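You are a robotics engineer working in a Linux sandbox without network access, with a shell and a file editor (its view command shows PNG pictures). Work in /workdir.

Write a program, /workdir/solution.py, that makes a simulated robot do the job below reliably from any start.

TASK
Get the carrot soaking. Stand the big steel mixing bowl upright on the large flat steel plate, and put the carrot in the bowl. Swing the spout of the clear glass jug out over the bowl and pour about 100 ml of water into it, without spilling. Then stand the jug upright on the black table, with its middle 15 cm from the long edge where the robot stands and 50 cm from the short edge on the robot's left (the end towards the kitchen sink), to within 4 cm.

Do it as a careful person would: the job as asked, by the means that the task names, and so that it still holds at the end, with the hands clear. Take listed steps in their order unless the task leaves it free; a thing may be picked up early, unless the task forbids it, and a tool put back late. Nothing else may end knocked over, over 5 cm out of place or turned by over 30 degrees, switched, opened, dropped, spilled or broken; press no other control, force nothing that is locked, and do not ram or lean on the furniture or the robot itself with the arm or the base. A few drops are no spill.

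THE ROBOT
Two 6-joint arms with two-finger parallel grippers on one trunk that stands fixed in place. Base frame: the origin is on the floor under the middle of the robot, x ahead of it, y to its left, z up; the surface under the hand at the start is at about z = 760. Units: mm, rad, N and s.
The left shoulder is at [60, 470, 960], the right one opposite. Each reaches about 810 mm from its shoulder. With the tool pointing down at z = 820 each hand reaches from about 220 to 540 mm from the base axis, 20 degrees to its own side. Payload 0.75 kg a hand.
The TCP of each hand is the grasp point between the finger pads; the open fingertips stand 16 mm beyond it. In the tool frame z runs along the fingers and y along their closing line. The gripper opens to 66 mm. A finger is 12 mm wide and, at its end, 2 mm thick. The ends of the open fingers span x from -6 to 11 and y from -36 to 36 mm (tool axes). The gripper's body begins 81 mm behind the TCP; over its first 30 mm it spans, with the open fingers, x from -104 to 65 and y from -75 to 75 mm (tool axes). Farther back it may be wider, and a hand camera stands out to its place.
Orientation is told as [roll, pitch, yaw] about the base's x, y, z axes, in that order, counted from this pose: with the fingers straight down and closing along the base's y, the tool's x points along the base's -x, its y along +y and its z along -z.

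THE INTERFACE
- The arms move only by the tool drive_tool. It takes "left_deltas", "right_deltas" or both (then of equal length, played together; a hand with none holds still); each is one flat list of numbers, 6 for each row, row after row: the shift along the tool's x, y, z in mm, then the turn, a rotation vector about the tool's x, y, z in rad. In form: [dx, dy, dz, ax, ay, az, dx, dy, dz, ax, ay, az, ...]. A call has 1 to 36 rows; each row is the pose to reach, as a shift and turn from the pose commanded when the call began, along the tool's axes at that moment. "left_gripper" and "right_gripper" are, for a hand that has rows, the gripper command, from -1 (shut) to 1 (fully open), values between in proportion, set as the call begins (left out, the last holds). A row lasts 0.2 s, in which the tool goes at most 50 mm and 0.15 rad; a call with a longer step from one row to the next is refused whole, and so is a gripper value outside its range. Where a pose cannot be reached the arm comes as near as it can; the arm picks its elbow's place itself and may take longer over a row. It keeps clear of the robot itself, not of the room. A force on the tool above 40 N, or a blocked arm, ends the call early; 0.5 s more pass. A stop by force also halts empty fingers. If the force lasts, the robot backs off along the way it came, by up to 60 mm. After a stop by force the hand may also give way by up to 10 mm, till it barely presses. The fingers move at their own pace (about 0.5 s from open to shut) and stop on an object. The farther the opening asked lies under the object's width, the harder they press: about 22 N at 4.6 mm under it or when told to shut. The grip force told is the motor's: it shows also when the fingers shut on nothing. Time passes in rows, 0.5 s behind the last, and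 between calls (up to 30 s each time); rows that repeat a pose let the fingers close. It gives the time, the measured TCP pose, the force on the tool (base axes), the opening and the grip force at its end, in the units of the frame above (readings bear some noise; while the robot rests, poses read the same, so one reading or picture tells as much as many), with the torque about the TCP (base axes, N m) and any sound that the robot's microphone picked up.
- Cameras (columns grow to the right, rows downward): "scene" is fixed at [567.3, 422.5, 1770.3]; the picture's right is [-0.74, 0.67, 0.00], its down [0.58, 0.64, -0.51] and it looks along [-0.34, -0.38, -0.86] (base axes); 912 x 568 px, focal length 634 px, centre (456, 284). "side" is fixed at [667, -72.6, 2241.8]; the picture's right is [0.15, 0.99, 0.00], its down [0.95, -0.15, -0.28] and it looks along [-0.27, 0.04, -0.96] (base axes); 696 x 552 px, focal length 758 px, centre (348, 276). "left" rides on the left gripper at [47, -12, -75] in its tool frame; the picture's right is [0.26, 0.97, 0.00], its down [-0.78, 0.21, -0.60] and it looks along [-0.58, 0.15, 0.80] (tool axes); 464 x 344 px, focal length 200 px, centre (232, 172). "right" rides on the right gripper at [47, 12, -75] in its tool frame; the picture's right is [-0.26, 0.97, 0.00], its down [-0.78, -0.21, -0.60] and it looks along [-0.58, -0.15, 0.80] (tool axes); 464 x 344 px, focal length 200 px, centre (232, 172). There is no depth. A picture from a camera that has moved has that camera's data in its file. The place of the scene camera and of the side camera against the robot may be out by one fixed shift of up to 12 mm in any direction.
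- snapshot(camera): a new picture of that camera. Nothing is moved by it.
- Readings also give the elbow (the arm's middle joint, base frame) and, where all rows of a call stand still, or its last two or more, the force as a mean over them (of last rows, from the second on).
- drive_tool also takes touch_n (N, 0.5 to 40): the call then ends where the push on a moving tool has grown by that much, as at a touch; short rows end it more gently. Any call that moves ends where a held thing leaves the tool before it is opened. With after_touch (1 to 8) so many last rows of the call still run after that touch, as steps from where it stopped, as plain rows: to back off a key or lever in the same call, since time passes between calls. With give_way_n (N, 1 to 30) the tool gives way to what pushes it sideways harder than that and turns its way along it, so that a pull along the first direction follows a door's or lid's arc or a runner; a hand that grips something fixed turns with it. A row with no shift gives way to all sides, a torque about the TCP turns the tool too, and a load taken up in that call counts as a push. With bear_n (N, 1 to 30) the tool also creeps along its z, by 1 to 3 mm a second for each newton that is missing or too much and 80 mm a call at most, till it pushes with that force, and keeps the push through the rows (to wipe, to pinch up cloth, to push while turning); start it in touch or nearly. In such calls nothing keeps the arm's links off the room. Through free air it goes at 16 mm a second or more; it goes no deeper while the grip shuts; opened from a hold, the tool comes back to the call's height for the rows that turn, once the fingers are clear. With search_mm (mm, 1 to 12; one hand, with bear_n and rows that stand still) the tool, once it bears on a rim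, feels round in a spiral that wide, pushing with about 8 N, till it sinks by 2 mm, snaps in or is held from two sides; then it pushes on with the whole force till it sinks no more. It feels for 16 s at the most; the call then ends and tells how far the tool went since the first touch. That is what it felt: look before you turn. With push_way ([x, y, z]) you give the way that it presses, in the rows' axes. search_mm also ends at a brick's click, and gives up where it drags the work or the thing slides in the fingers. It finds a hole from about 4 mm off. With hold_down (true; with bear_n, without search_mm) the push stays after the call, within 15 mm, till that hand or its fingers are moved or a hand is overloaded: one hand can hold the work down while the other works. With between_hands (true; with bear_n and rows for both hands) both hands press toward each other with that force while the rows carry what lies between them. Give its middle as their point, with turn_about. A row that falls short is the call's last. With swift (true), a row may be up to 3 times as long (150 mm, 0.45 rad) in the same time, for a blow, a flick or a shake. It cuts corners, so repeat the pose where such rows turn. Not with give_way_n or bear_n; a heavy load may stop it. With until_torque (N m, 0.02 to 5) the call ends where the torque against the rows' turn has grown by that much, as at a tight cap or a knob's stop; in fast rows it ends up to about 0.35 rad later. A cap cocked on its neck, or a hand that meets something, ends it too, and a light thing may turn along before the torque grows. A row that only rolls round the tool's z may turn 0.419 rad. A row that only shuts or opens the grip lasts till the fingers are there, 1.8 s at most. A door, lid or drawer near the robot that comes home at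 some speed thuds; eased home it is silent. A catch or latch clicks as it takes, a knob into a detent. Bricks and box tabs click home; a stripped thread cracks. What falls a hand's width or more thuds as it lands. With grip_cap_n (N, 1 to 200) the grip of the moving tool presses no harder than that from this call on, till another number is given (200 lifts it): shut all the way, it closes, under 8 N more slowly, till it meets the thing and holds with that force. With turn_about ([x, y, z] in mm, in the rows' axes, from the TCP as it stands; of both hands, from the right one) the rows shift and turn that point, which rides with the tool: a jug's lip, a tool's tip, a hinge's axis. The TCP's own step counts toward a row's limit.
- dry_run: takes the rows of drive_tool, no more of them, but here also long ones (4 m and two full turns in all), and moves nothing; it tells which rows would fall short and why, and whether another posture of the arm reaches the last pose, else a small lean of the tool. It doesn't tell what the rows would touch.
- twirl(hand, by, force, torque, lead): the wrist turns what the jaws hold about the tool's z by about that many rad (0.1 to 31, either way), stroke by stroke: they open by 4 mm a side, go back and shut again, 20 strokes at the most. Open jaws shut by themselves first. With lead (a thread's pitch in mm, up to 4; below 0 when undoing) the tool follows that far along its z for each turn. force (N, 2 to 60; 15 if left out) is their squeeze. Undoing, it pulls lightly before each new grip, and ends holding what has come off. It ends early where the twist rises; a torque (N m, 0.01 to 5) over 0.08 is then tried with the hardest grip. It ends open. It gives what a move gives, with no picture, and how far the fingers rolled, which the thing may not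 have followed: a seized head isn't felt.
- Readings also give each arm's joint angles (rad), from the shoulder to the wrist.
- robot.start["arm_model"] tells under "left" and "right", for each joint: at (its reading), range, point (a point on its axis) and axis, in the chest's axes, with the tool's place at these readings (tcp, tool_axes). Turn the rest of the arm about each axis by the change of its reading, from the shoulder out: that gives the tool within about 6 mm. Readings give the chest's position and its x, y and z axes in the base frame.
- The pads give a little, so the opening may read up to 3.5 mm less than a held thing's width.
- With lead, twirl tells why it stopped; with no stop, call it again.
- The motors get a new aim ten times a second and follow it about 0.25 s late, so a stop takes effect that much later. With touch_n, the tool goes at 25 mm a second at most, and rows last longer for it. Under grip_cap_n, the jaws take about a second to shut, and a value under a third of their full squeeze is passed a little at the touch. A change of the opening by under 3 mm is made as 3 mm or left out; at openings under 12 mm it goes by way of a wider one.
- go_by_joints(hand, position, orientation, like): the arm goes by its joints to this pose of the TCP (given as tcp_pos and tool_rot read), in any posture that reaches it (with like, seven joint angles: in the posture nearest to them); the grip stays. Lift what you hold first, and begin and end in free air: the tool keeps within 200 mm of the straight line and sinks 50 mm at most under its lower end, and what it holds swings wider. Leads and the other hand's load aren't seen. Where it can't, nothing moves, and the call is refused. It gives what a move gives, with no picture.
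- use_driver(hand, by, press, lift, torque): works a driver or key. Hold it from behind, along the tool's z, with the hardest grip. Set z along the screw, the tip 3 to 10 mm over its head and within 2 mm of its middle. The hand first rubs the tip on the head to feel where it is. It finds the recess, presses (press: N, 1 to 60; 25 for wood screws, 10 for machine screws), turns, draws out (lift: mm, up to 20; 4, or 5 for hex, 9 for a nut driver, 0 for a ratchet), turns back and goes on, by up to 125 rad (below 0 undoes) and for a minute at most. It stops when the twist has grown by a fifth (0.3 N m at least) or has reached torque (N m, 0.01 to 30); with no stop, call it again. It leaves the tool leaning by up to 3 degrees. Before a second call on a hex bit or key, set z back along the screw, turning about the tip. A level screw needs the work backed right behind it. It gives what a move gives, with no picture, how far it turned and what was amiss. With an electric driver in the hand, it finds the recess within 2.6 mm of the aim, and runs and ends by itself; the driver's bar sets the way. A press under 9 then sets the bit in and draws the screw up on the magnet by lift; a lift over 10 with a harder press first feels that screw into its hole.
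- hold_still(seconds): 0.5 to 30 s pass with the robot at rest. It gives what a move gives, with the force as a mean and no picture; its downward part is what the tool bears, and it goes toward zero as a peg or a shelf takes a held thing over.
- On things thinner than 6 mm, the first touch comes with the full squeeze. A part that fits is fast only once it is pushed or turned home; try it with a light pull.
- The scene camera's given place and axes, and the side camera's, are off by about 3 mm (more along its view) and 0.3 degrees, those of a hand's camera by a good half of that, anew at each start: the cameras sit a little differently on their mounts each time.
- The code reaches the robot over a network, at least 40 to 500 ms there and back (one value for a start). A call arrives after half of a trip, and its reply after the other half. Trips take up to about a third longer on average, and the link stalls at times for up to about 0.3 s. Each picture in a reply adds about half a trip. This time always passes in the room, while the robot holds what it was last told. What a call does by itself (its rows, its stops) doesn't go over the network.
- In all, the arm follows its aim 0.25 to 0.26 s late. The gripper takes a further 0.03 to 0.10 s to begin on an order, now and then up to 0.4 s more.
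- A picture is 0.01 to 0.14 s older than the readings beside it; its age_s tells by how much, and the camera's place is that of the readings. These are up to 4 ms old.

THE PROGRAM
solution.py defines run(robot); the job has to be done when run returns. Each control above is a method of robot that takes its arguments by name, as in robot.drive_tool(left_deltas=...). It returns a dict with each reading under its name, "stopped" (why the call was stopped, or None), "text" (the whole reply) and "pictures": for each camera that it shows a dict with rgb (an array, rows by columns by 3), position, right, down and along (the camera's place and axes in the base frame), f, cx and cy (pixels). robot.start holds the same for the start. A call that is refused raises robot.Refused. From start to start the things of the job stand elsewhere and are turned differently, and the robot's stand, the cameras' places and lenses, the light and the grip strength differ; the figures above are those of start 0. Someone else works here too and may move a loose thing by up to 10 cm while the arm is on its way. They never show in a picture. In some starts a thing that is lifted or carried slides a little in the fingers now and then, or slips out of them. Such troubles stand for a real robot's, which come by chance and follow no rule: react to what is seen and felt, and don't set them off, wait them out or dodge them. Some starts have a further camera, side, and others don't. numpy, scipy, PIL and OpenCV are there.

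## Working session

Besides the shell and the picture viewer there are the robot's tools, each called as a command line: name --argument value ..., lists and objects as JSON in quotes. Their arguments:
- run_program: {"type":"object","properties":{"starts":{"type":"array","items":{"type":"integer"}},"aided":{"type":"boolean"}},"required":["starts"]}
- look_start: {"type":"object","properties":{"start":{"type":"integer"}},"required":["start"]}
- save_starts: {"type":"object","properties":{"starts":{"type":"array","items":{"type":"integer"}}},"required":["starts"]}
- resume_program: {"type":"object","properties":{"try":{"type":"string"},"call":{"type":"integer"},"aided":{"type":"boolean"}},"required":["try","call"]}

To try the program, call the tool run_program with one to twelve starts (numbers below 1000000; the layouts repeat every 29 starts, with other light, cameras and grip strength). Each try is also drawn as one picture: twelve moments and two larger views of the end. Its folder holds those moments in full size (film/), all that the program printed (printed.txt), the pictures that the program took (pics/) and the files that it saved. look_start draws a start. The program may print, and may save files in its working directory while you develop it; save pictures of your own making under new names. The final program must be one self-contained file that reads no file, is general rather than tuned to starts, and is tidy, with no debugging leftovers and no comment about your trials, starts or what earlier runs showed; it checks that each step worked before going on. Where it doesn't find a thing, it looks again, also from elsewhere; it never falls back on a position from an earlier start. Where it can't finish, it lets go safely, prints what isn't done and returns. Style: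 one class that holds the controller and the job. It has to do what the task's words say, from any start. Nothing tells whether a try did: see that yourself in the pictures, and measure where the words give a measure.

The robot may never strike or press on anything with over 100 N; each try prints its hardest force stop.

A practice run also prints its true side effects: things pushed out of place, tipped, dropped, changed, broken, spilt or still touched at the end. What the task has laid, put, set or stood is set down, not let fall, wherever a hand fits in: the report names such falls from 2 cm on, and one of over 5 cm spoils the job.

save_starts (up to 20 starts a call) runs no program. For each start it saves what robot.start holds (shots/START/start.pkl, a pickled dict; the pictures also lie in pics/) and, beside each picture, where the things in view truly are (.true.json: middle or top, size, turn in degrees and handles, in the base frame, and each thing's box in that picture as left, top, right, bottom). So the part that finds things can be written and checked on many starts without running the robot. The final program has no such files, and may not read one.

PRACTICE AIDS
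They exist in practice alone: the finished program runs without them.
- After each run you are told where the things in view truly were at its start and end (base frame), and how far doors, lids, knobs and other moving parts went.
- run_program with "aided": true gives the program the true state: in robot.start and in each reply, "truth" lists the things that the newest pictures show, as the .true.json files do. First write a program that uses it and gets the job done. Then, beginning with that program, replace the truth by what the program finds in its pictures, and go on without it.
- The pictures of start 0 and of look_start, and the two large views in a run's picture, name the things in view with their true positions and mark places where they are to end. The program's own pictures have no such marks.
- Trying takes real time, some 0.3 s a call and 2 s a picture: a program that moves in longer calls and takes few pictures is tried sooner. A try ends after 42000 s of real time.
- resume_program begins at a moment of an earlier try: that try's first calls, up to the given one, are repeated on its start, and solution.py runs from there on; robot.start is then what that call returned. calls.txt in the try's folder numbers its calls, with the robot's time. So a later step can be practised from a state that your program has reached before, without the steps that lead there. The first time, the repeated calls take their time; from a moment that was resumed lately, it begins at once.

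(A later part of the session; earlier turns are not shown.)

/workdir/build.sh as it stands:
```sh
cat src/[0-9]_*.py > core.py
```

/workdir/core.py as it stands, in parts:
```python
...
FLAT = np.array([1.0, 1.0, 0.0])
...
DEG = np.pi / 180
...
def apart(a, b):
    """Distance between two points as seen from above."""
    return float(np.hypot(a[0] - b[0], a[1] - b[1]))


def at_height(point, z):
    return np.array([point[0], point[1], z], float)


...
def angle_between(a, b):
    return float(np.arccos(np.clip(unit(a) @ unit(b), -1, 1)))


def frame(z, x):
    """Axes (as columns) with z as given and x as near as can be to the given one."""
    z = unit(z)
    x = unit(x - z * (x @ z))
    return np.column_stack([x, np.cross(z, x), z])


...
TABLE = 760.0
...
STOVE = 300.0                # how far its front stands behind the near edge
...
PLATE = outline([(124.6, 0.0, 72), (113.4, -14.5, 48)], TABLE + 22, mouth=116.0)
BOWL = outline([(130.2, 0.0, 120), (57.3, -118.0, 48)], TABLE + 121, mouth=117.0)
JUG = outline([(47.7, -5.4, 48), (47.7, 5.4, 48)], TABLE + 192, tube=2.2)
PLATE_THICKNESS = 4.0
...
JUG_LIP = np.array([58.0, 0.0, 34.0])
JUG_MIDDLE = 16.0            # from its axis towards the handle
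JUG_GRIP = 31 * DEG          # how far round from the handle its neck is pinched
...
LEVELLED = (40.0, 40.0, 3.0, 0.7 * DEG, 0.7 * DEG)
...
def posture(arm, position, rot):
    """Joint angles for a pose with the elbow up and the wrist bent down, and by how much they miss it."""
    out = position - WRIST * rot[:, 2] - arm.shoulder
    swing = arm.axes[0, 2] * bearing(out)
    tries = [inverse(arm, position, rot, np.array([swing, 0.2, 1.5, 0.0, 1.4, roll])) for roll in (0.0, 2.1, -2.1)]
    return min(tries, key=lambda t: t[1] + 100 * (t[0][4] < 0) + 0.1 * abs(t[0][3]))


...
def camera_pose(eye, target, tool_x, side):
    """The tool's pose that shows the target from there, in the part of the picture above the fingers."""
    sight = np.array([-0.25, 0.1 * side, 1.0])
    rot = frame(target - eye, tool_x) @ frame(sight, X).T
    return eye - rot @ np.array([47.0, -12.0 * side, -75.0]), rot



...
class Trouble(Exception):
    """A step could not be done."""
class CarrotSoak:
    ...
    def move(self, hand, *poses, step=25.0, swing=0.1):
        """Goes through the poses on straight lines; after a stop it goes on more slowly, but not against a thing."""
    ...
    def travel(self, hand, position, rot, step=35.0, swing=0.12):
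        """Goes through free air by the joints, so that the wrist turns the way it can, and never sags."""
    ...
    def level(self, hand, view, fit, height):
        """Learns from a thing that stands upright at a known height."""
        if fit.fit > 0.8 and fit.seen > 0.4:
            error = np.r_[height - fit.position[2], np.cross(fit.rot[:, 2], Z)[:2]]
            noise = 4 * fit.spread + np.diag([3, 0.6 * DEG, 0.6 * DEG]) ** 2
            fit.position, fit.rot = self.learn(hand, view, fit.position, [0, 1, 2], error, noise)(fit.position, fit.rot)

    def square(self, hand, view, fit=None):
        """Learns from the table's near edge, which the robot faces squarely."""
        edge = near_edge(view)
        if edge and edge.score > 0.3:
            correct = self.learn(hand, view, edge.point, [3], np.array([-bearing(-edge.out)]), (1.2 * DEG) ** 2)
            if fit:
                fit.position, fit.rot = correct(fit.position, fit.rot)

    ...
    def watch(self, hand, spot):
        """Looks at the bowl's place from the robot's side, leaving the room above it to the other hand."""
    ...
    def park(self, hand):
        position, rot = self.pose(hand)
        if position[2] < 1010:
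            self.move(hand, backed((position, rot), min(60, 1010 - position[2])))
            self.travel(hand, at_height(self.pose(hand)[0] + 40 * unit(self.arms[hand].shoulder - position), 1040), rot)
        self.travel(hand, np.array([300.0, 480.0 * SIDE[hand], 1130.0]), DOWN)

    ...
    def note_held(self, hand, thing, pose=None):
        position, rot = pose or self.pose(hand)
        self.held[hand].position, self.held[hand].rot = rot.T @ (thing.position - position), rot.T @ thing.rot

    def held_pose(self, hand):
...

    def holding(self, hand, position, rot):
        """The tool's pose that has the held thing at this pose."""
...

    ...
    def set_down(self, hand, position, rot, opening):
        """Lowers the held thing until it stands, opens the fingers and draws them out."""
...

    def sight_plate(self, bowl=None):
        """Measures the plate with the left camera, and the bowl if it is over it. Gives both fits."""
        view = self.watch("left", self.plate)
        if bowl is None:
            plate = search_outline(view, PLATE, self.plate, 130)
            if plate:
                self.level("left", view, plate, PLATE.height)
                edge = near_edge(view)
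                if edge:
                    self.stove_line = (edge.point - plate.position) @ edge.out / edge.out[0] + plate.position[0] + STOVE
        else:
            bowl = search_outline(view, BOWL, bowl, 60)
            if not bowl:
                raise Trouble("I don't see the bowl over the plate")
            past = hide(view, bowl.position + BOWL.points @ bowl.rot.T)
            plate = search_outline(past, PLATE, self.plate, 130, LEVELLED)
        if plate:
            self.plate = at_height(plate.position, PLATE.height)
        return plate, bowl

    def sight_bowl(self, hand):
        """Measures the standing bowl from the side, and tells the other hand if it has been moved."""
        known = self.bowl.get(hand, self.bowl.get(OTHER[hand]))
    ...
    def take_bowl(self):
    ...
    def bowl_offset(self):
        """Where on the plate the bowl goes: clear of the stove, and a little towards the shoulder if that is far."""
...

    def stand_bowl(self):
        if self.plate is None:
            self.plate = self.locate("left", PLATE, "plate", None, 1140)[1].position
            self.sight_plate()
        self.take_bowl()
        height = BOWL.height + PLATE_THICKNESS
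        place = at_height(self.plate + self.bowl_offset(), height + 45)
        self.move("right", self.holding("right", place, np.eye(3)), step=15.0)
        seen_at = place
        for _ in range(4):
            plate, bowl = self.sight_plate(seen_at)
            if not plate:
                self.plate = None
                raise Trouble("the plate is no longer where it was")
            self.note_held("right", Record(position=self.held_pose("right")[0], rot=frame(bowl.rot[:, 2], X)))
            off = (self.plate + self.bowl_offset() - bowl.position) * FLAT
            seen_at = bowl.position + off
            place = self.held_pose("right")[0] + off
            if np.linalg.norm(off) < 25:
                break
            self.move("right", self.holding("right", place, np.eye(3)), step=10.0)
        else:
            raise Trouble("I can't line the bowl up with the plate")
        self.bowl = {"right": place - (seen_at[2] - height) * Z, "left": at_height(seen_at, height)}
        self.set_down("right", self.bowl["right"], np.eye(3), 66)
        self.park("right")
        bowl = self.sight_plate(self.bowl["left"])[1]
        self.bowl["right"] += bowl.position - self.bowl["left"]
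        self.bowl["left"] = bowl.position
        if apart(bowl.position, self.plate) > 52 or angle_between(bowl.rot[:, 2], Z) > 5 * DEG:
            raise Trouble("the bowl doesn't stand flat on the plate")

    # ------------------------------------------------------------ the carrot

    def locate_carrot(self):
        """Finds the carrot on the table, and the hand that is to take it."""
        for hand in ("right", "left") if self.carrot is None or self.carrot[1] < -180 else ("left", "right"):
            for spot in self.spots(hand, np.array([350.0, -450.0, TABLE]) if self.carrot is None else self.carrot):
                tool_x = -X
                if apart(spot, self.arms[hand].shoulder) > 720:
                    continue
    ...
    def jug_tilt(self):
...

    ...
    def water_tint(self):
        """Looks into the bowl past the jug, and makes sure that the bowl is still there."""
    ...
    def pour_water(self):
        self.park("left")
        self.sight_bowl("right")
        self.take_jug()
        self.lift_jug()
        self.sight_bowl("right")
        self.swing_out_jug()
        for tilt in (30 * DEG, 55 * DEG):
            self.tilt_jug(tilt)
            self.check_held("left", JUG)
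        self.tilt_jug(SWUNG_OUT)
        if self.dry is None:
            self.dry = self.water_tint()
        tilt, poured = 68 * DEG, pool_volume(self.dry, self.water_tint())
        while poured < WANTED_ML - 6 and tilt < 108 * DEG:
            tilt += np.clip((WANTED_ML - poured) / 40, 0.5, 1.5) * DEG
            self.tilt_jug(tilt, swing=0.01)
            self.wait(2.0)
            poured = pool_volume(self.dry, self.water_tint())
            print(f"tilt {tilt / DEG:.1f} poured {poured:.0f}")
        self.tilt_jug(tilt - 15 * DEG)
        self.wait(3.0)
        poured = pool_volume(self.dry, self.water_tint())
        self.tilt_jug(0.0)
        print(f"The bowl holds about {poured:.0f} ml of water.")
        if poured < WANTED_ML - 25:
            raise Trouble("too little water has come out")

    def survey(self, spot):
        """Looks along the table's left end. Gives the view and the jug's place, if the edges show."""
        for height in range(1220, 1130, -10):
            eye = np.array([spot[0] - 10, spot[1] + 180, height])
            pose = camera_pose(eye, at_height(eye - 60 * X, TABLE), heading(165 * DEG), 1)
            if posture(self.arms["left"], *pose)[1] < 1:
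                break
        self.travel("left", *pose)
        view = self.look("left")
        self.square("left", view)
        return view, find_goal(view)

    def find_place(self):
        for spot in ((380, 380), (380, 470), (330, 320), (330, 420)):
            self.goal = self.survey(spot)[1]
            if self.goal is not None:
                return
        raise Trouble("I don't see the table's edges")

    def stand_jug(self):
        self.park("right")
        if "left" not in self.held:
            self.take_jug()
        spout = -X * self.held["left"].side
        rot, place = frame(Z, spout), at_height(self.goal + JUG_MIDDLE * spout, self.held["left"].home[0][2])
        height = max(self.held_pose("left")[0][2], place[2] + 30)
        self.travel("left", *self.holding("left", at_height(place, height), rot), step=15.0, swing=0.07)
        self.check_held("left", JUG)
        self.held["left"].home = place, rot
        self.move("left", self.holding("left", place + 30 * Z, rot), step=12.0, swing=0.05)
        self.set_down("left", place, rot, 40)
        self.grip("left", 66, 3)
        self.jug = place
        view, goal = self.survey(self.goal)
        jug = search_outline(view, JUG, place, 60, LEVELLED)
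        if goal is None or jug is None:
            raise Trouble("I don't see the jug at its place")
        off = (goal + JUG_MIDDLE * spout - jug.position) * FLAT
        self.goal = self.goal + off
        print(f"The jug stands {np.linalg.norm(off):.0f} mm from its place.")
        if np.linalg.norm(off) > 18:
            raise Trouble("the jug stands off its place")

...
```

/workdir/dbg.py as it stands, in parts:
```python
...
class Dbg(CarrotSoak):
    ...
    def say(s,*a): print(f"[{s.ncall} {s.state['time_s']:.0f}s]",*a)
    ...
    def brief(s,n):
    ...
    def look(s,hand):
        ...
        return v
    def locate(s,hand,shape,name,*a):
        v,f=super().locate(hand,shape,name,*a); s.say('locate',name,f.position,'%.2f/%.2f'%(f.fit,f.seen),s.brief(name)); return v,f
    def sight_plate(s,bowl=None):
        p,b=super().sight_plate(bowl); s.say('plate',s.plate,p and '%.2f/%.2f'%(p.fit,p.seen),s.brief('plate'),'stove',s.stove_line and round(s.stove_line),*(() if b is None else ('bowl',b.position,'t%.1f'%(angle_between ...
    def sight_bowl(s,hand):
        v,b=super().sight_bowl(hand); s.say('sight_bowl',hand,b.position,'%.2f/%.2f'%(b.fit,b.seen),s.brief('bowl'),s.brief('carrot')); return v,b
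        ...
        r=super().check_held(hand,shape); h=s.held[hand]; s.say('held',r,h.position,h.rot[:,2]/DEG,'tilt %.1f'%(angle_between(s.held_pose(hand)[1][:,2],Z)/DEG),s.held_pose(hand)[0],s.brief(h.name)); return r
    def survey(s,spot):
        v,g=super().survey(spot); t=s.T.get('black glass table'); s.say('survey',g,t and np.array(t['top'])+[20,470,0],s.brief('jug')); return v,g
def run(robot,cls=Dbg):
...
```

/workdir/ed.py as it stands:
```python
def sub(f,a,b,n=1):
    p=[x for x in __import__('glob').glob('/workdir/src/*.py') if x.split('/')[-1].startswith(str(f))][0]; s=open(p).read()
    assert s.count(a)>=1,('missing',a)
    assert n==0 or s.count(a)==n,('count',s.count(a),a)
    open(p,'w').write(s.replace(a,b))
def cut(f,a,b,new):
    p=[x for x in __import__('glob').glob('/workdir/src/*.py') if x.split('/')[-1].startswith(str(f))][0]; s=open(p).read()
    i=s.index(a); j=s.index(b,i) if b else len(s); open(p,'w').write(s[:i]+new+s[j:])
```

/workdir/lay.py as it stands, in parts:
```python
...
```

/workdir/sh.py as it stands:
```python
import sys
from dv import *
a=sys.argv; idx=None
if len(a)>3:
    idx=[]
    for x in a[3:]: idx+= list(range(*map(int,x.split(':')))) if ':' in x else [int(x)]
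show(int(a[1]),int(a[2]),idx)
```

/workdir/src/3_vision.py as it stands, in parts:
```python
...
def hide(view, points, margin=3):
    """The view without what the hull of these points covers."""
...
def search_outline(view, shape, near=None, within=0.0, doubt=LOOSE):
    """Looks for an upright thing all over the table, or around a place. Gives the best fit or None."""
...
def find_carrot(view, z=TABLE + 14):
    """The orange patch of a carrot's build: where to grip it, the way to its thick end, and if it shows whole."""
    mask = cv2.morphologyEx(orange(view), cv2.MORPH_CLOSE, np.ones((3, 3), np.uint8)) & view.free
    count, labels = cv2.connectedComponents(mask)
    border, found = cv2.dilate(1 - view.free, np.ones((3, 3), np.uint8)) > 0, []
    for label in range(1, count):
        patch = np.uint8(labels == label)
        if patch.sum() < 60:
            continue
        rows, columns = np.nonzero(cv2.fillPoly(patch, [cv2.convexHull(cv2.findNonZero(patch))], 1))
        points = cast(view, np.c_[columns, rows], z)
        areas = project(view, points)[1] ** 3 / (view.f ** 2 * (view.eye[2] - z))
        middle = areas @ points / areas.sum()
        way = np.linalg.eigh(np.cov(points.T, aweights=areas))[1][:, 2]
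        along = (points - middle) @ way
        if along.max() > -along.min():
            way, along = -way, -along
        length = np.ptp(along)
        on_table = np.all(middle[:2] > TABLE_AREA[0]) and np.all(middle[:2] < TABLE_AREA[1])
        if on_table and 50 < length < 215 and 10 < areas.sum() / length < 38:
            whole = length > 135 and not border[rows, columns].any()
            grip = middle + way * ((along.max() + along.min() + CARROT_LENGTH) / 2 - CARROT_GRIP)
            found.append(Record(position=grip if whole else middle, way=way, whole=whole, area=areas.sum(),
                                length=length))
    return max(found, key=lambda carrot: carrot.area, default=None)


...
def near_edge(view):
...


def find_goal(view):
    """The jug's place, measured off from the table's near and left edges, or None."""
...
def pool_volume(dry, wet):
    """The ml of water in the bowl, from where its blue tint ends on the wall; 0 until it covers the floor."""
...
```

```bash
cd /workdir && cat > e2.py <<'E'
from ed import *
sub(3,"cv2.MORPH_CLOSE, np.ones((3, 3), np.uint8))","cv2.MORPH_CLOSE, np.ones((5, 5), np.uint8))")
sub(2,"JUG_MIDDLE = 16.0 ","JUG_MIDDLE = 13.0 ")
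cut(6,"    def sight_plate","    def sight_bowl",'''    def sight_plate(self, bowl=None):
        """Measures the plate with the left camera, and the bowl if it is over it and so may hide it. Gives both fits."""
        view = self.watch("left", self.plate)
        if bowl is None:
            plate = search_outline(view, PLATE, self.plate, 130)
            if plate:
                self.level("left", view, plate, PLATE.height)
                edge = near_edge(view)
                if edge:
                    self.stove_line = (edge.point - plate.position) @ edge.out / edge.out[0] + plate.position[0] + STOVE
        else:
            bowl = search_outline(view, BOWL, bowl, 60)
            if not bowl:
                raise Trouble("I don't see the bowl over the plate")
            past = hide(view, bowl.position + BOWL.points @ bowl.rot.T)
            plate = search_outline(past, PLATE, self.plate, 130, LEVELLED)
        if not plate or plate.seen < 0.25:
            return None, bowl
        self.plate = at_height(plate.position, PLATE.height)
        return plate, bowl

''')
cut(6,"    def stand_bowl","    # ------------------------------------------------------------ the carrot",'''    def stand_bowl(self):
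        if self.plate is None:
            self.plate = self.locate("left", PLATE, "plate", None, 1140)[1].position
            self.sight_plate()
        self.take_bowl()
        self.sight_plate()
        height = BOWL.height + PLATE_THICKNESS
        place = seen_at = at_height(self.plate + self.bowl_offset(), height + 70)
        self.move("right", self.holding("right", at_height(self.held_pose("right")[0], place[2]), np.eye(3)),
                  self.holding("right", place, np.eye(3)), step=15.0)
        for _ in range(4):
            bowl = self.sight_plate(seen_at)[1]
            self.note_held("right", Record(position=self.held_pose("right")[0], rot=frame(bowl.rot[:, 2], X)))
            off = (self.plate + self.bowl_offset() - bowl.position) * FLAT
            seen_at = bowl.position + off
            place = self.held_pose("right")[0] + off
            if np.linalg.norm(off) < 25:
                break
            self.move("right", self.holding("right", place, np.eye(3)), step=10.0)
        else:
            raise Trouble("I can't line the bowl up with the plate")
        self.bowl = {"right": place - (seen_at[2] - height) * Z, "left": at_height(seen_at, height)}
        self.set_down("right", self.bowl["right"], np.eye(3), 66)
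        self.park("right")
        bowl = self.sight_plate(self.bowl["left"])[1]
        self.bowl["right"] += bowl.position - self.bowl["left"]
        self.bowl["left"] = bowl.position
        if apart(bowl.position, self.plate) > 52 or angle_between(bowl.rot[:, 2], Z) > 5 * DEG:
            raise Trouble("the bowl doesn't stand flat on the plate")

''')
cut(6,"    def survey","    def find_place",'''    def survey(self, spot):
        """Looks along the table's left end. Gives the jug's place if the edges show, and the jug if it is about."""
        for height in range(1220, 1130, -10):
            eye = np.array([spot[0], spot[1] + 180, height])
            pose = camera_pose(eye, at_height(eye - 60 * X, TABLE), -X, 1)
            if posture(self.arms["left"], *pose)[1] < 1:
                break
        self.travel("left", *pose)
        view = self.look("left")
        jug = search_outline(view, JUG, at_height(spot, JUG.height), 150)
        if jug:
            self.level("left", view, jug, JUG.height)
        self.square("left", view, jug)
        return find_goal(view), jug

''')
sub(6,"self.goal = self.survey(spot)[1]","self.goal = self.survey(spot)[0]")
sub(6,'''        view, goal = self.survey(self.goal)
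        jug = search_outline(view, JUG, place, 60, LEVELLED)
''','''        goal, jug = self.survey(self.goal)
''')
sub(6,'''            print(f"tilt {tilt / DEG:.1f} poured {poured:.0f}")
''','')
E
python e2.py && sh build.sh && python - <<'E'
s=open('/workdir/dbg.py').read()
s=s.replace("v,g=super().survey(spot); t=s.T.get('black glass table'); s.say('survey',g,t and np.array(t['top'])+[20,470,0],s.brief('jug')); return v,g",
"g,j=super().survey(spot); t=s.T.get('black glass table'); s.say('survey',g,t and np.array(t['top'])+[20,470,0],j and j.position,j and '%.2f/%.2f'%(j.fit,j.seen),s.brief('jug')); return g,j\n    def water_tint(s):\n        w=super().water_tint()\n        if s.dry is not None: print('tilt %.1f poured %.0f'%(s.jug_tilt()/DEG,pool_volume(s.dry,w)),s.brief('jug'))\n        return w")
open('/workdir/dbg.py','w').write(s)
E
python lay.py; cat solution.py
```

```text
0 plate [370.  70.] dL 506 dR 623 brg 128 jug [359.6 285. ] dL 352 yaw -180.0 bowl [ 360. -200.] dR 404 carrot [352.0, -434.0] goal [370. 370.]
1 plate [331.  76.] dL 478 dR 610 brg 125 jug [270.6 310.5] dL 264 yaw 179.0 bowl [ 360. -200.] dR 404 carrot [334.0, -441.0] goal [370. 370.]
2 plate [370.  20.] dL 546 dR 580 brg 125 jug [316.4 222.6] dL 356 yaw -3.0 bowl [ 360. -250.] dR 372 carrot [378.0, -468.0] goal [370. 320.]
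3 plate [420.  70.] dL 538 dR 649 brg 132 jug [409.6 285. ] dL 396 yaw -180.0 bowl [ 410. -200.] dR 442 carrot [441.0, -410.0] goal [420. 370.]
4 plate [390.  79.] dL 512 dR 641 brg 130 jug [307.  312.1] dL 293 yaw -79.0 bowl [ 360. -223.] dR 389 carrot [280.0, -470.0] goal [370. 370.]
5 plate [337.  77.] dL 481 dR 613 brg 125 jug [359.6 285. ] dL 352 yaw -180.0 bowl [ 360. -200.] dR 404 carrot [263.0, -440.0] goal [370. 370.]
6 plate [363. 176.] dL 422 dR 714 brg 136 jug [316.1 401.7] dL 265 yaw 8.0 bowl [ 323. -169.] dR 400 carrot [338.0, -375.0] goal [370. 470.]
7 plate [331. 180.] dL 397 dR 704 brg 133 jug [359.6 385. ] dL 311 yaw -180.0 bowl [ 358. -111.] dR 467 carrot [291.0, -393.0] goal [370. 470.]
8 plate [370.  70.] dL 506 dR 623 brg 128 jug [359.6 285. ] dL 352 yaw -180.0 bowl [ 360. -200.] dR 404 carrot [323.0, -427.0] goal [370. 370.]
9 plate [370.  70.] dL 506 dR 623 brg 128 jug [359.6 285. ] dL 352 yaw -180.0 bowl [ 360. -200.] dR 404 carrot [332.0, -466.0] goal [370. 370.]
10 plate [370.  70.] dL 506 dR 623 brg 128 jug [359.6 285. ] dL 352 yaw -180.0 bowl [ 360. -200.] dR 404 carrot [365.0, -512.0] goal [370. 370.]
11 plate [354.  76.] dL 492 dR 620 brg 127 jug [359.6 285. ] dL 352 yaw -180.0 bowl [ 360. -200.] dR 404 carrot [295.0, -403.0] goal [370. 370.]
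12 plate [370.  70.] dL 506 dR 623 brg 128 jug [359.6 285. ] dL 352 yaw -180.0 bowl [ 357. -208.] dR 396 carrot [282.0, -433.0] goal [370. 370.]
13 plate [370. 170.] dL 431 dR 711 brg 136 jug [359.6 385. ] dL 311 yaw -180.0 bowl [ 352. -129.] dR 449 carrot [415.0, -381.0] goal [370. 470.]
14 plate [370.  70.] dL 506 dR 623 brg 128 jug [359.6 285. ] dL 352 yaw -180.0 bowl [ 360. -233.] dR 382 carrot [311.0, -478.0] goal [370. 370.]
15 plate [370.  70.] dL 506 dR 623 brg 128 jug [359.6 285. ] dL 352 yaw -180.0 bowl [ 360. -200.] dR 404 carrot [328.0, -442.0] goal [370. 370.]
16 plate [370. 120.] dL 468 dR 666 brg 132 jug [359.6 335. ] dL 329 yaw -180.0 bowl [ 360. -150.] dR 439 carrot [352.0, -364.0] goal [370. 420.]
17 plate [370. 120.] dL 468 dR 666 brg 132 jug [350.1 330.9] dL 322 yaw -81.0 bowl [ 360. -150.] dR 439 carrot [371.0, -408.0] goal [370. 420.]
18 plate [393.  24.] dL 557 dR 596 brg 127 jug [359.6 235. ] dL 381 yaw -180.0 bowl [ 362. -259.] dR 368 carrot [304.0, -465.0] goal [370. 320.]
19 plate [374.  25.] dL 545 dR 586 brg 125 jug [359.6 235. ] dL 381 yaw -180.0 bowl [ 317. -272.] dR 324 carrot [366.0, -491.0] goal [370. 320.]
20 plate [413.  84.] dL 523 dR 657 brg 132 jug [359.6 285. ] dL 352 yaw -180.0 bowl [ 348. -209.] dR 389 carrot [293.0, -449.0] goal [370. 370.]
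21 plate [370.  70.] dL 506 dR 623 brg 128 jug [359.6 285. ] dL 352 yaw -180.0 bowl [ 347. -229.] dR 375 carrot [379.0, -455.0] goal [370. 370.]
22 plate [370.  70.] dL 506 dR 623 brg 128 jug [359.6 285. ] dL 352 yaw -180.0 bowl [ 360. -200.] dR 404 carrot [354.0, -472.0] goal [370. 370.]
23 plate [370.  70.] dL 506 dR 623 brg 128 jug [359.6 285. ] dL 352 yaw -180.0 bowl [ 360. -200.] dR 404 carrot [294.0, -426.0] goal [370. 370.]
24 plate [399.  35.] dL 551 dR 608 brg 128 jug [318.8 255.7] dL 336 yaw -86.0 bowl [ 320. -269.] dR 329 carrot [341.0, -497.0] goal [370. 320.]
25 plate [370. 120.] dL 468 dR 666 brg 132 jug [310.2 357.8] dL 274 yaw -83.0 bowl [ 330. -173.] dR 401 carrot [390.0, -432.0] goal [370. 420.]
26 plate [370. 120.] dL 468 dR 666 brg 132 jug [329.4 348.9] dL 295 yaw 2.0 bowl [ 339. -152.] dR 423 carrot [285.0, -337.0] goal [370. 420.]
27 plate [420.  70.] dL 538 dR 649 brg 132 jug [336.  356.9] dL 298 yaw 101.0 bowl [ 410. -200.] dR 442 carrot [378.0, -489.0] goal [420. 370.]
28 plate [355.   1.] dL 554 dR 556 brg 122 jug [288.2 293.7] dL 288 yaw -96.0 bowl [ 346. -279.] dR 344 carrot [306.0, -539.0] goal [370. 320.]
import sys; sys.path.insert(0,'/workdir')
from dbg import run
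```

run_program --starts '[6,1,4,2,13,27]' --aided true

```text
start 6: the program ran to its end; ended at 279 s after 156 calls; force stops 0; side effects: none; picture: runs/023_start6/film.png
truly, at the start (base frame, mm): steel mixing bowl middle [323.0, -169.0, 822.0], turned 84.0 degrees; large steel plate middle [363.0, 176.0, 772.0], turned 178.0 degrees; carrot middle [338.0, -375.0, 776.0], turned -158.0 degrees; glass jug middle [290.0, 398.0, 873.0], turned 8.0 degrees; black glass table top [350.0, 0.0, 760.0], turned 90.0 degrees; big burner knob middle [510.0, -97.0, 843.0], turned to 0.0 degrees (shut 0.0, open 160.0); small burner knob middle [510.0, 263.0, 843.0], turned to 0.0 degrees (shut 0.0, open 160.0); banana leaf middle [659.0, -97.0, 950.0], its own corners [[721.0, -199.0, 954.0], [702.0, 14.0, 955.0], [598.0, 5.0, 959.0], [616.0, -208.0, 958.0]], 100% lying open; white plate middle [685.0, -97.0, 944.0], turned 90.0 degrees
truly, at the end (base frame, mm): steel mixing bowl middle [360.0, 153.0, 826.0], turned 92.0 degrees; large steel plate middle [367.0, 171.0, 772.0], turned 179.0 degrees; carrot middle [351.0, 163.0, 809.0], turned 133.0 degrees; glass jug middle [387.0, 463.0, 873.0], turned -174.0 degrees; black glass table top [350.0, 0.0, 760.0], turned 90.0 degrees; idli pot lid middle [578.0, 570.0, 909.0], turned 90.0 degrees; cauliflower middle [330.0, 715.0, 826.0], turned 90.0 degrees; idli pot middle [578.0, 570.0, 821.0], turned 118.0 degrees; beetroot middle [300.0, 880.0, 793.0], turned 110.0 degrees; canister lid middle [560.0, -650.0, 832.0], turned 90.0 degrees; batter tub middle [555.0, -375.0, 813.0], turned 90.0 degrees; glass pan lid middle [670.0, 822.0, 854.0], turned 95.0 degrees; idli dish middle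 [545.0, -525.0, 778.0], turned 90.0 degrees; green pan middle [589.0, 831.0, 797.0], turned 174.0 degrees; mixer plug middle [305.0, -790.0, 794.0], turned 90.0 degrees
truly, parts that move: big burner knob turns from 0 (shut) to 160 (open) degrees: 0 at the start, 0 to 0 on the way, 0 at the end; small burner knob turns from 0 (shut) to 160 (open) degrees: 0 at the start, 0 to 0 on the way, 0 at the end
The bowl holds about 96 ml of water.
The jug stands 5 mm from its place.
Done.

start 1: the program ran to its end; ended at 257 s after 138 calls; force stops 0; side effects: none; picture: runs/023_start1/film.png
truly, at the start (base frame, mm): steel mixing bowl middle [360.0, -200.0, 822.0], turned 90.0 degrees; large steel plate middle [331.0, 76.0, 772.0], turned 4.0 degrees; carrot middle [334.0, -441.0, 776.0], turned -91.0 degrees; glass jug middle [297.0, 310.0, 873.0], turned 179.0 degrees; black glass table top [350.0, -100.0, 760.0], turned 90.0 degrees; big burner knob middle [510.0, -197.0, 843.0], turned to 0.0 degrees (shut 0.0, open 160.0); small burner knob middle [510.0, 163.0, 843.0], turned to 0.0 degrees (shut 0.0, open 160.0); banana leaf middle [659.0, -197.0, 950.0], its own corners [[721.0, -299.0, 954.0], [702.0, -86.0, 955.0], [598.0, -95.0, 959.0], [616.0, -308.0, 958.0]], 100% lying open; white plate middle [685.0, -197.0, 944.0], turned 90.0 degrees
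truly, at the end (base frame, mm): steel mixing bowl middle [334.0, 86.0, 826.0], turned 89.0 degrees; large steel plate middle [331.0, 76.0, 772.0], turned 4.0 degrees; carrot middle [334.0, 107.0, 809.0], turned -114.0 degrees; glass jug middle [383.0, 363.0, 873.0], turned -172.0 degrees; black glass table top [350.0, -100.0, 760.0], turned 90.0 degrees; idli pot lid middle [578.0, 470.0, 909.0], turned 90.0 degrees; cauliflower middle [330.0, 615.0, 826.0], turned 90.0 degrees; idli pot middle [578.0, 470.0, 821.0], turned 118.0 degrees; batter tub middle [555.0, -475.0, 813.0], turned 90.0 degrees; beetroot middle [300.0, 780.0, 793.0], turned 110.0 degrees; glass pan lid middle [670.0, 722.0, 854.0], turned 95.0 degrees; green pan middle [589.0, 731.0, 797.0], turned 174.0 degrees
truly, parts that move: big burner knob turns from 0 (shut) to 160 (open) degrees: 0 at the start, 0 to 0 on the way, 0 at the end; small burner knob turns from 0 (shut) to 160 (open) degrees: 0 at the start, 0 to 0 on the way, 0 at the end; mixer knob turns from 0 (shut) to 60 (open) degrees: 0 at the start, 0 to 0 on the way, 0 at the end
The bowl holds about 149 ml of water.
The jug stands 8 mm from its place.
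Done.

start 4: the program ran to its end; ended at 245 s after 134 calls; force stops 0; side effects: none; picture: runs/023_start4/film.png
truly, at the start (base frame, mm): steel mixing bowl middle [360.0, -223.0, 822.0], turned 4.0 degrees; large steel plate middle [390.0, 79.0, 772.0], turned -83.0 degrees; carrot middle [280.0, -470.0, 776.0], turned -1.0 degrees; glass jug middle [302.0, 338.0, 873.0], turned -79.0 degrees; black glass table top [350.0, -100.0, 760.0], turned 90.0 degrees; big burner knob middle [510.0, -197.0, 843.0], turned to 0.0 degrees (shut 0.0, open 160.0); small burner knob middle [510.0, 163.0, 843.0], turned to 0.0 degrees (shut 0.0, open 160.0); banana leaf middle [659.0, -197.0, 950.0], its own corners [[721.0, -299.0, 954.0], [702.0, -86.0, 955.0], [598.0, -95.0, 959.0], [616.0, -308.0, 958.0]], 100% lying open; white plate middle [685.0, -197.0, 944.0], turned 90.0 degrees
truly, at the end (base frame, mm): steel mixing bowl middle [379.0, 85.0, 826.0], turned 7.0 degrees; large steel plate middle [391.0, 81.0, 772.0], turned -84.0 degrees; carrot middle [384.0, 102.0, 808.0], turned -114.0 degrees; glass jug middle [363.0, 357.0, 873.0], turned 1.0 degrees; black glass table top [350.0, -100.0, 760.0], turned 90.0 degrees; idli pot lid middle [578.0, 470.0, 909.0], turned 90.0 degrees; cauliflower middle [330.0, 615.0, 826.0], turned 90.0 degrees; idli pot middle [578.0, 470.0, 821.0], turned 118.0 degrees; batter tub middle [555.0, -475.0, 813.0], turned 90.0 degrees; beetroot middle [300.0, 780.0, 793.0], turned 110.0 degrees; glass pan lid middle [670.0, 722.0, 854.0], turned 95.0 degrees
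truly, parts that move: big burner knob turns from 0 (shut) to 160 (open) degrees: 0 at the start, 0 to 0 on the way, 0 at the end; small burner knob turns from 0 (shut) to 160 (open) degrees: 0 at the start, 0 to 0 on the way, 0 at the end
The bowl holds about 105 ml of water.
The jug stands 6 mm from its place.
Done.

start 2: the program ran to its end; ended at 250 s after 141 calls; force stops 1, the hardest at 40 N; side effects: none; picture: runs/023_start2/film.png
truly, at the start (base frame, mm): steel mixing bowl middle [360.0, -250.0, 822.0], turned 90.0 degrees; large steel plate middle [370.0, 20.0, 772.0], turned 90.0 degrees; carrot middle [378.0, -468.0, 776.0], turned 165.0 degrees; glass jug middle [290.0, 224.0, 873.0], turned -3.0 degrees; black glass table top [350.0, -150.0, 760.0], turned 90.0 degrees; big burner knob middle [510.0, -247.0, 843.0], turned to 0.0 degrees (shut 0.0, open 160.0); banana leaf middle [659.0, -247.0, 950.0], its own corners [[721.0, -349.0, 954.0], [702.0, -136.0, 955.0], [598.0, -145.0, 959.0], [616.0, -358.0, 958.0]], 100% lying open; small burner knob middle [510.0, 113.0, 843.0], turned to 0.0 degrees (shut 0.0, open 160.0); white plate middle [685.0, -247.0, 944.0], turned 90.0 degrees; steel spoon middle [734.0, -321.0, 953.0], turned 92.0 degrees; batter tub middle [555.0, -525.0, 813.0], turned 90.0 degrees; beetroot idli middle [714.0, -76.0, 910.0]
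truly, at the end (base frame, mm): steel mixing bowl middle [373.0, 27.0, 826.0], turned 97.0 degrees; large steel plate middle [371.0, 22.0, 772.0], turned 90.0 degrees; carrot middle [389.0, 34.0, 808.0], turned -119.0 degrees; glass jug middle [388.0, 305.0, 873.0], turned -171.0 degrees; black glass table top [350.0, -150.0, 760.0], turned 90.0 degrees; idli pot lid middle [578.0, 420.0, 909.0], turned 90.0 degrees; cauliflower middle [330.0, 565.0, 826.0], turned 90.0 degrees; idli pot middle [578.0, 420.0, 821.0], turned 118.0 degrees; batter tub middle [555.0, -525.0, 813.0], turned 90.0 degrees; big burner knob middle [510.0, -247.0, 843.0], turned to 0.0 degrees (shut 0.0, open 160.0); beetroot middle [300.0, 730.0, 793.0], turned 110.0 degrees; glass pan lid middle [670.0, 672.0, 854.0], turned 95.0 degrees
truly, parts that move: big burner knob turns from 0 (shut) to 160 (open) degrees: 0 at the start, 0 to 0 on the way, 0 at the end; small burner knob turns from 0 (shut) to 160 (open) degrees: 0 at the start, 0 to 0 on the way, 0 at the end
The bowl holds about 101 ml of water.
The jug stands 1 mm from its place.
Done.

start 13: the program ran to its end; ended at 358 s after 176 calls; force stops 0; side effects: thali was pushed out of place; picture: runs/023_start13/film.png
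truly, at the start (base frame, mm): steel mixing bowl middle [352.0, -129.0, 822.0], turned 84.0 degrees; large steel plate middle [370.0, 170.0, 772.0], turned 90.0 degrees; carrot middle [415.0, -381.0, 776.0], turned -84.0 degrees; glass jug middle [386.0, 385.0, 873.0], turned -180.0 degrees; black glass table top [350.0, 0.0, 760.0], turned 90.0 degrees; small burner knob middle [510.0, 263.0, 843.0], turned to 0.0 degrees (shut 0.0, open 160.0); big burner knob middle [510.0, -97.0, 843.0], turned to 0.0 degrees (shut 0.0, open 160.0); banana leaf middle [659.0, -97.0, 950.0], its own corners [[721.0, -199.0, 954.0], [702.0, 14.0, 955.0], [598.0, 5.0, 959.0], [616.0, -208.0, 958.0]], 100% lying open; white plate middle [685.0, -97.0, 944.0], turned 90.0 degrees
truly, at the end (base frame, mm): steel mixing bowl middle [341.0, -91.0, 822.0], turned 93.0 degrees; large steel plate middle [473.0, 263.0, 772.0], turned 80.0 degrees; carrot middle [415.0, -381.0, 776.0], turned -84.0 degrees; glass jug middle [385.0, 406.0, 873.0], turned 179.0 degrees; black glass table top [350.0, 0.0, 760.0], turned 90.0 degrees; idli pot lid middle [578.0, 570.0, 909.0], turned 90.0 degrees; cauliflower middle [330.0, 715.0, 826.0], turned 90.0 degrees; small burner knob middle [510.0, 263.0, 843.0], turned to 0.0 degrees (shut 0.0, open 160.0); canister lid middle [560.0, -650.0, 832.0], turned 90.0 degrees; batter tub middle [555.0, -375.0, 813.0], turned 90.0 degrees; idli dish middle [545.0, -525.0, 778.0], turned 90.0 degrees; idli pot middle [578.0, 570.0, 821.0], turned 118.0 degrees; mixer plug middle [305.0, -790.0, 794.0], turned 90.0 degrees
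truly, parts that move: small burner knob turns from 0 (shut) to 160 (open) degrees: 0 at the start, 0 to 0 on the way, 0 at the end; big burner knob turns from 0 (shut) to 160 (open) degrees: 0 at the start, 0 to 0 on the way, -0 at the end
Trying to stand the bowl on the plate: I don't see the bowl over the plate.
Trying to stand the bowl on the plate: I don't see the bowl over the plate.
Trying to stand the bowl on the plate: I don't see the bowl over the plate.
Trying to stand the bowl on the plate: the right hand can't reach [355. 139. 943.].
Trying to stand the bowl on the plate: the right hand can't reach [371. 142. 940.].
Trying to stand the bowl on the plate: the right hand can't reach [373. 146. 945.].
Not done: stand the bowl on the plate, put the carrot in the bowl, find the jug's place, pour the water, stand the jug at its place.

start 27: the program ran to its end; ended at 284 s after 149 calls; force stops 2, the hardest at 40 N; side effects: none; picture: runs/023_start27/film.png
truly, at the start (base frame, mm): steel mixing bowl middle [410.0, -200.0, 822.0], turned 90.0 degrees; large steel plate middle [420.0, 70.0, 772.0], turned 90.0 degrees; carrot middle [378.0, -489.0, 776.0], turned -113.0 degrees; glass jug middle [341.0, 331.0, 873.0], turned 101.0 degrees; black glass table top [400.0, -100.0, 760.0], turned 90.0 degrees; small burner knob middle [560.0, 163.0, 843.0], turned to 0.0 degrees (shut 0.0, open 160.0); big burner knob middle [560.0, -197.0, 843.0], turned to 0.0 degrees (shut 0.0, open 160.0); banana leaf middle [709.0, -197.0, 950.0], its own corners [[771.0, -299.0, 954.0], [752.0, -86.0, 955.0], [648.0, -95.0, 959.0], [666.0, -308.0, 958.0]], 100% lying open
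truly, at the end (base frame, mm): steel mixing bowl middle [415.0, 71.0, 826.0], turned 91.0 degrees; large steel plate middle [421.0, 72.0, 772.0], turned 90.0 degrees; carrot middle [424.0, 89.0, 808.0], turned -129.0 degrees; glass jug middle [440.0, 357.0, 873.0], turned -174.0 degrees; black glass table top [400.0, -100.0, 760.0], turned 90.0 degrees; cauliflower middle [380.0, 615.0, 826.0], turned 90.0 degrees; idli pot lid middle [628.0, 470.0, 909.0], turned 90.0 degrees; idli pot middle [628.0, 470.0, 821.0], turned 118.0 degrees; beetroot middle [350.0, 780.0, 793.0], turned 110.0 degrees; green pan middle [639.0, 731.0, 797.0], turned 174.0 degrees; glass pan lid middle [720.0, 722.0, 854.0], turned 95.0 degrees; tall glass middle [780.0, 428.0, 844.0], turned 90.0 degrees
truly, parts that move: small burner knob turns from 0 (shut) to 160 (open) degrees: 0 at the start, 0 to 0 on the way, 0 at the end; big burner knob turns from 0 (shut) to 160 (open) degrees: 0 at the start, 0 to 0 on the way, 0 at the end; mixer knob turns from 0 (shut) to 60 (open) degrees: 0 at the start, 0 to 0 on the way, 0 at the end; mixer drive coupling turns from 0 (shut) to 360 (open) degrees: 0 at the start, 0 to 0 on the way, 0 at the end
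Trying to put the carrot in the bowl: the carrot is no longer where it was.
The bowl holds about 112 ml of water.
The jug stands 7 mm from its place.
Done.
```

```bash
cd /workdir; cut -c1-200 runs/023_start13/dbg.txt; echo; cut -c1-170 runs/023_start1/dbg.txt | tail -28; grep -h -B1 -A1 STOP runs/023_start{2,27}/dbg.txt | cut -c1-200; python sh.py 23 13 0:16
```

```text
[2 1s] locate plate [356.4 162.4 783.9] 0.90/0.93 plate [370, 170, 772] y90 t0 z760
[4 9s] plate [375.2 191.  782. ] 0.99/0.89 plate [370, 170, 772] y90 t0 z760 stove 530
[8 15s] locate bowl [ 358.9 -116.5  881.9] 0.91/0.77 bowl [352, -129, 822] y84 t0 z760
[15 27s] take bowl right err [-0.1  1.2  4.6] w 4.2 F 21.1 [ 353.  -124.9  884.3] -0 bowl [339, -124, 823] y91 t0 z760
[17 29s] held False [ -0.  121.6  30.2] [  0.1  19.7 -53.8] tilt 0.4 [ 352.2 -123.7  929.9] bowl [334, -134, 830] y92 t11 z735
[21 33s] plate [376.  189.7 782. ] 0.98/0.99 plate [370, 170, 772] y90 t0 z760 stove 530
Trying to stand the bowl on the plate: I don't see the bowl over the plate.
[38 73s] locate bowl [ 346.9 -107.7  880.3] 0.94/0.74 bowl [344, -118, 822] y88 t0 z760
[45 85s] take bowl right err [ 0.  -1.8  0.7] w 14.7 F 21.2 [ 344.8 -115.4  883. ] -0 bowl [339, -115, 823] y91 t1 z758
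[47 87s] held True [  3.1 121.3  31.1] [ -0.2  20.1 -53.7] tilt 0.9 [ 343.  -115.1  924. ] bowl [342, -117, 862] y91 t1 z797
[50 95s] plate [376.  189.7 782. ] None plate [473, 263, 772] y80 t0 z760 stove 530
Trying to stand the bowl on the plate: I don't see the bowl over the plate.
[67 134s] locate bowl [ 344.3 -102.9  880. ] 0.95/0.75 bowl [343, -113, 822] y91 t0 z760
[74 146s] take bowl right err [0.5 0.8 2.8] w 3.8 F 21.3 [ 342.9 -111.1  882.8] -0 bowl [341, -114, 823] y92 t1 z759
[76 148s] held True [ -0.5 115.7  33.7] [  0.4  21.  -53.3] tilt 2.2 [ 339.  -117.5  919.7] bowl [339, -121, 859] y92 t2 z791
[79 157s] plate [376.  189.7 782. ] None plate [473, 263, 772] y80 t0 z760 stove 530
Trying to stand the bowl on the plate: I don't see the bowl over the plate.
[96 195s] locate bowl [346.6 -93.4 880.3] 0.96/0.75 bowl [346, -103, 822] y92 t0 z760
[102 206s] take bowl right err [ 1.9  1.5 -0.1] w 15.4 F 21.5 [ 345.4 -101.8  882.7] 0 bowl [348, -100, 823] y92 t0 z760
[104 208s] held True [ -2.8 121.9  32.2] [ -1.5  20.4 -53.5] tilt 2.8 [ 347.  -101.6  917.6] bowl [346, -104, 857] y92 t3 z788
[107 217s] plate [376.  189.7 782. ] None plate [473, 263, 772] y80 t0 z760 stove 530
[109 223s] plate [477.7 285.4 782. ] 0.69/0.45 plate [473, 263, 772] y80 t0 z760 stove 530 bowl [383.  188.1 958.6] t0.7 bowl [374, 169, 900] y91 t1 z835
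Trying to stand the bowl on the plate: the right hand can't reach [355. 139. 943.].
[124 257s] locate bowl [346.4 -90.  880.1] 0.93/0.75 bowl [346, -99, 822] y92 t0 z760
[131 269s] take bowl right err [-0.9 -0.7 -1.4] w 15.0 F 20.5 [345.1 -98.4 882.5] 0 bowl [347, -99, 823] y92 t0 z760
[133 271s] held True [ -2.1 122.4  29.4] [  0.4  19.8 -53.8] tilt 1.6 [ 342.5 -100.4  918.7] bowl [343, -103, 860] y92 t1 z793
[136 280s] plate [477.7 285.4 782. ] None plate [473, 263, 772] y80 t0 z760 stove 530
Trying to stand the bowl on the plate: the right hand can't reach [371. 142. 940.].
[151 309s] locate bowl [344.7 -85.5 880. ] 0.94/0.76 bowl [345, -95, 822] y92 t0 z760
[158 321s] take bowl right err [0.3 1.  1.9] w 3.8 F 20.7 [342.7 -94.5 882.8] 0 bowl [344, -96, 824] y92 t1 z757
[160 323s] held True [ -1.5 115.4  36.1] [  0.6  21.5 -53.1] tilt 2.3 [341.5 -97.1 920.8] bowl [343, -99, 862] y92 t1 z795
[164 333s] plate [477.7 285.4 782. ] None plate [473, 263, 772] y80 t0 z760 stove 530
Trying to stand the bowl on the plate: the right hand can't reach [373. 146. 945.].
Not done: stand the bowl on the plate, put the carrot in the bowl, find the jug's place, pour the water, stand the jug at its place.

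[55 102s] survey [375.  355.6 760. ] [370. 370. 760.] None None jug [297, 310, 873] y179 t0 z760
[58 111s] sight_bowl right [332.1  91.4 884.3] 0.84/0.83 bowl [334, 86, 826] y89 t0 z764 carrot [334, 108, 809] y-114 t22 z764
[60 114s] locate jug [268.2 307.9 952.3] 0.98/0.67 jug [297, 310, 873] y179 t0 z760
[71 141s] take jug left err [ 0.3  0.1 -0.8] w 3.4 F 32.7 [266.  305.5 953. ] 179 jug [296, 307, 873] y-173 t1 z759
[72 141s] held True [ 5.  45.9 -8.7] [  0.1   4.4 -57.1] tilt 0.3 [263.  301.7 954.2] jug [296, 307, 873] y-173 t1 z759
[74 144s] held True [ 4.7 46.3 -9.4] [  0.7   4.9 -57.1] tilt 0.8 [262.4 301.4 978.7] jug [294, 308, 897] y-173 t2 z780
[76 148s] sight_bowl right [332.   90.5 884.5] 0.88/0.83 bowl [334, 86, 826] y89 t0 z764 carrot [334, 108, 809] y-114 t22 z764
[80 157s] held True [ 5.5 42.4 -9.5] [ -0.6   5.8 -57. ] tilt 29.8 [ 380.1  162.  1138.7] jug [397, 105, 1072] y124 t28 z921
[82 160s] held True [  5.3  41.4 -12. ] [ -0.5  -1.9 -57.3] tilt 46.3 [ 391.9   76.9 1086.9] jug [409, -2, 1045] y130 t46 z888
tilt 61.7 poured 0 jug [388, -56, 1034] y137 t62 z884
tilt 69.7 poured 0 jug [379, -70, 1023] y146 t71 z883
tilt 71.0 poured 0 jug [375, -72, 1024] y148 t72 z885
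tilt 72.4 poured 0 jug [372, -73, 1022] y149 t74 z885
tilt 74.0 poured 0 jug [372, -75, 1023] y152 t75 z889
tilt 75.5 poured 0 jug [368, -75, 1023] y153 t77 z891
tilt 77.0 poured 0 jug [366, -74, 1019] y156 t79 z890
tilt 78.3 poured 0 jug [362, -74, 1019] y158 t80 z893
tilt 80.2 poured 0 jug [359, -74, 1021] y160 t82 z898
tilt 81.3 poured 28 jug [357, -73, 1021] y162 t83 z900
tilt 83.3 poured 65 jug [352, -71, 1023] y165 t85 z905
tilt 84.1 poured 82 jug [351, -70, 1022] y167 t86 z906
tilt 84.4 poured 111 jug [348, -69, 1021] y167 t87 z905
tilt 69.5 poured 149 jug [381, -77, 1023] y146 t71 z883
The bowl holds about 149 ml of water.
[128 239s] held True [ 4.  44.2 -2.7] [ -2.9   6.3 -56.9] tilt 9.6 [ 362.8  360.1 1141.3] jug [395, 357, 1058] y-172 t8 z935
[138 257s] survey [375.  357.8 760. ] [370. 370. 760.] [355.5 361.6 953.5] 0.88/1.00 jug [383, 363, 873] y-172 t0 z760
The jug stands 8 mm from its place.
Done.
[73 134s] sight_bowl right [392.2  16.9 884.2] 0.85/0.82 bowl [373, 27, 826] y97 t0 z764 carrot [389, 34, 808] y-119 t47 z769
[74 134s] STOP drive_tool stopped in row 30 (left hand): the force on the tool passed its limit at 40 N  [-1.7, 3.1, -7.5] [1.6, -4.3, -2.2]
[78 147s] held True [ 4.1 44.6 -8.8] [  1.1   3.1 -57.2] tilt 29.3 [ 382.   139.6 1157.9] jug [397, 76, 1094] y124 t28 z943
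--
[86 170s] sight_bowl right [404.6  79.2 883.8] 0.82/0.85 bowl [415, 71, 826] y91 t0 z764 carrot [424, 90, 809] y-129 t24 z763
[87 170s] STOP drive_tool stopped in row 14 (left hand): the force on the tool passed its limit at 40 N  [12.7, -9.4, 5.1] [-0.5, 2.4, 1.1]
[91 180s] held True [  7.1  43.3 -12.4] [ -0.4  -0.9 -57.3] tilt 25.1 [ 441.2  178.  1147.3] jug [461, 119, 1082] y131 t25 z933
--
The bowl holds about 112 ml of water.
[138 260s] STOP drive_tool stopped in row 3 (left hand): the force on the tool passed its limit at 40 N  [-4.3, 3.4, -8.2] [-2.4, 1.2, -3.8]
[140 267s] held True [ 7.  46.5 -9.9] [ -0.9   2.9 -57.2] tilt 4.1 [ 409.5  362.5 1128.8] jug [444, 359, 1048] y-174 t5 z927
```

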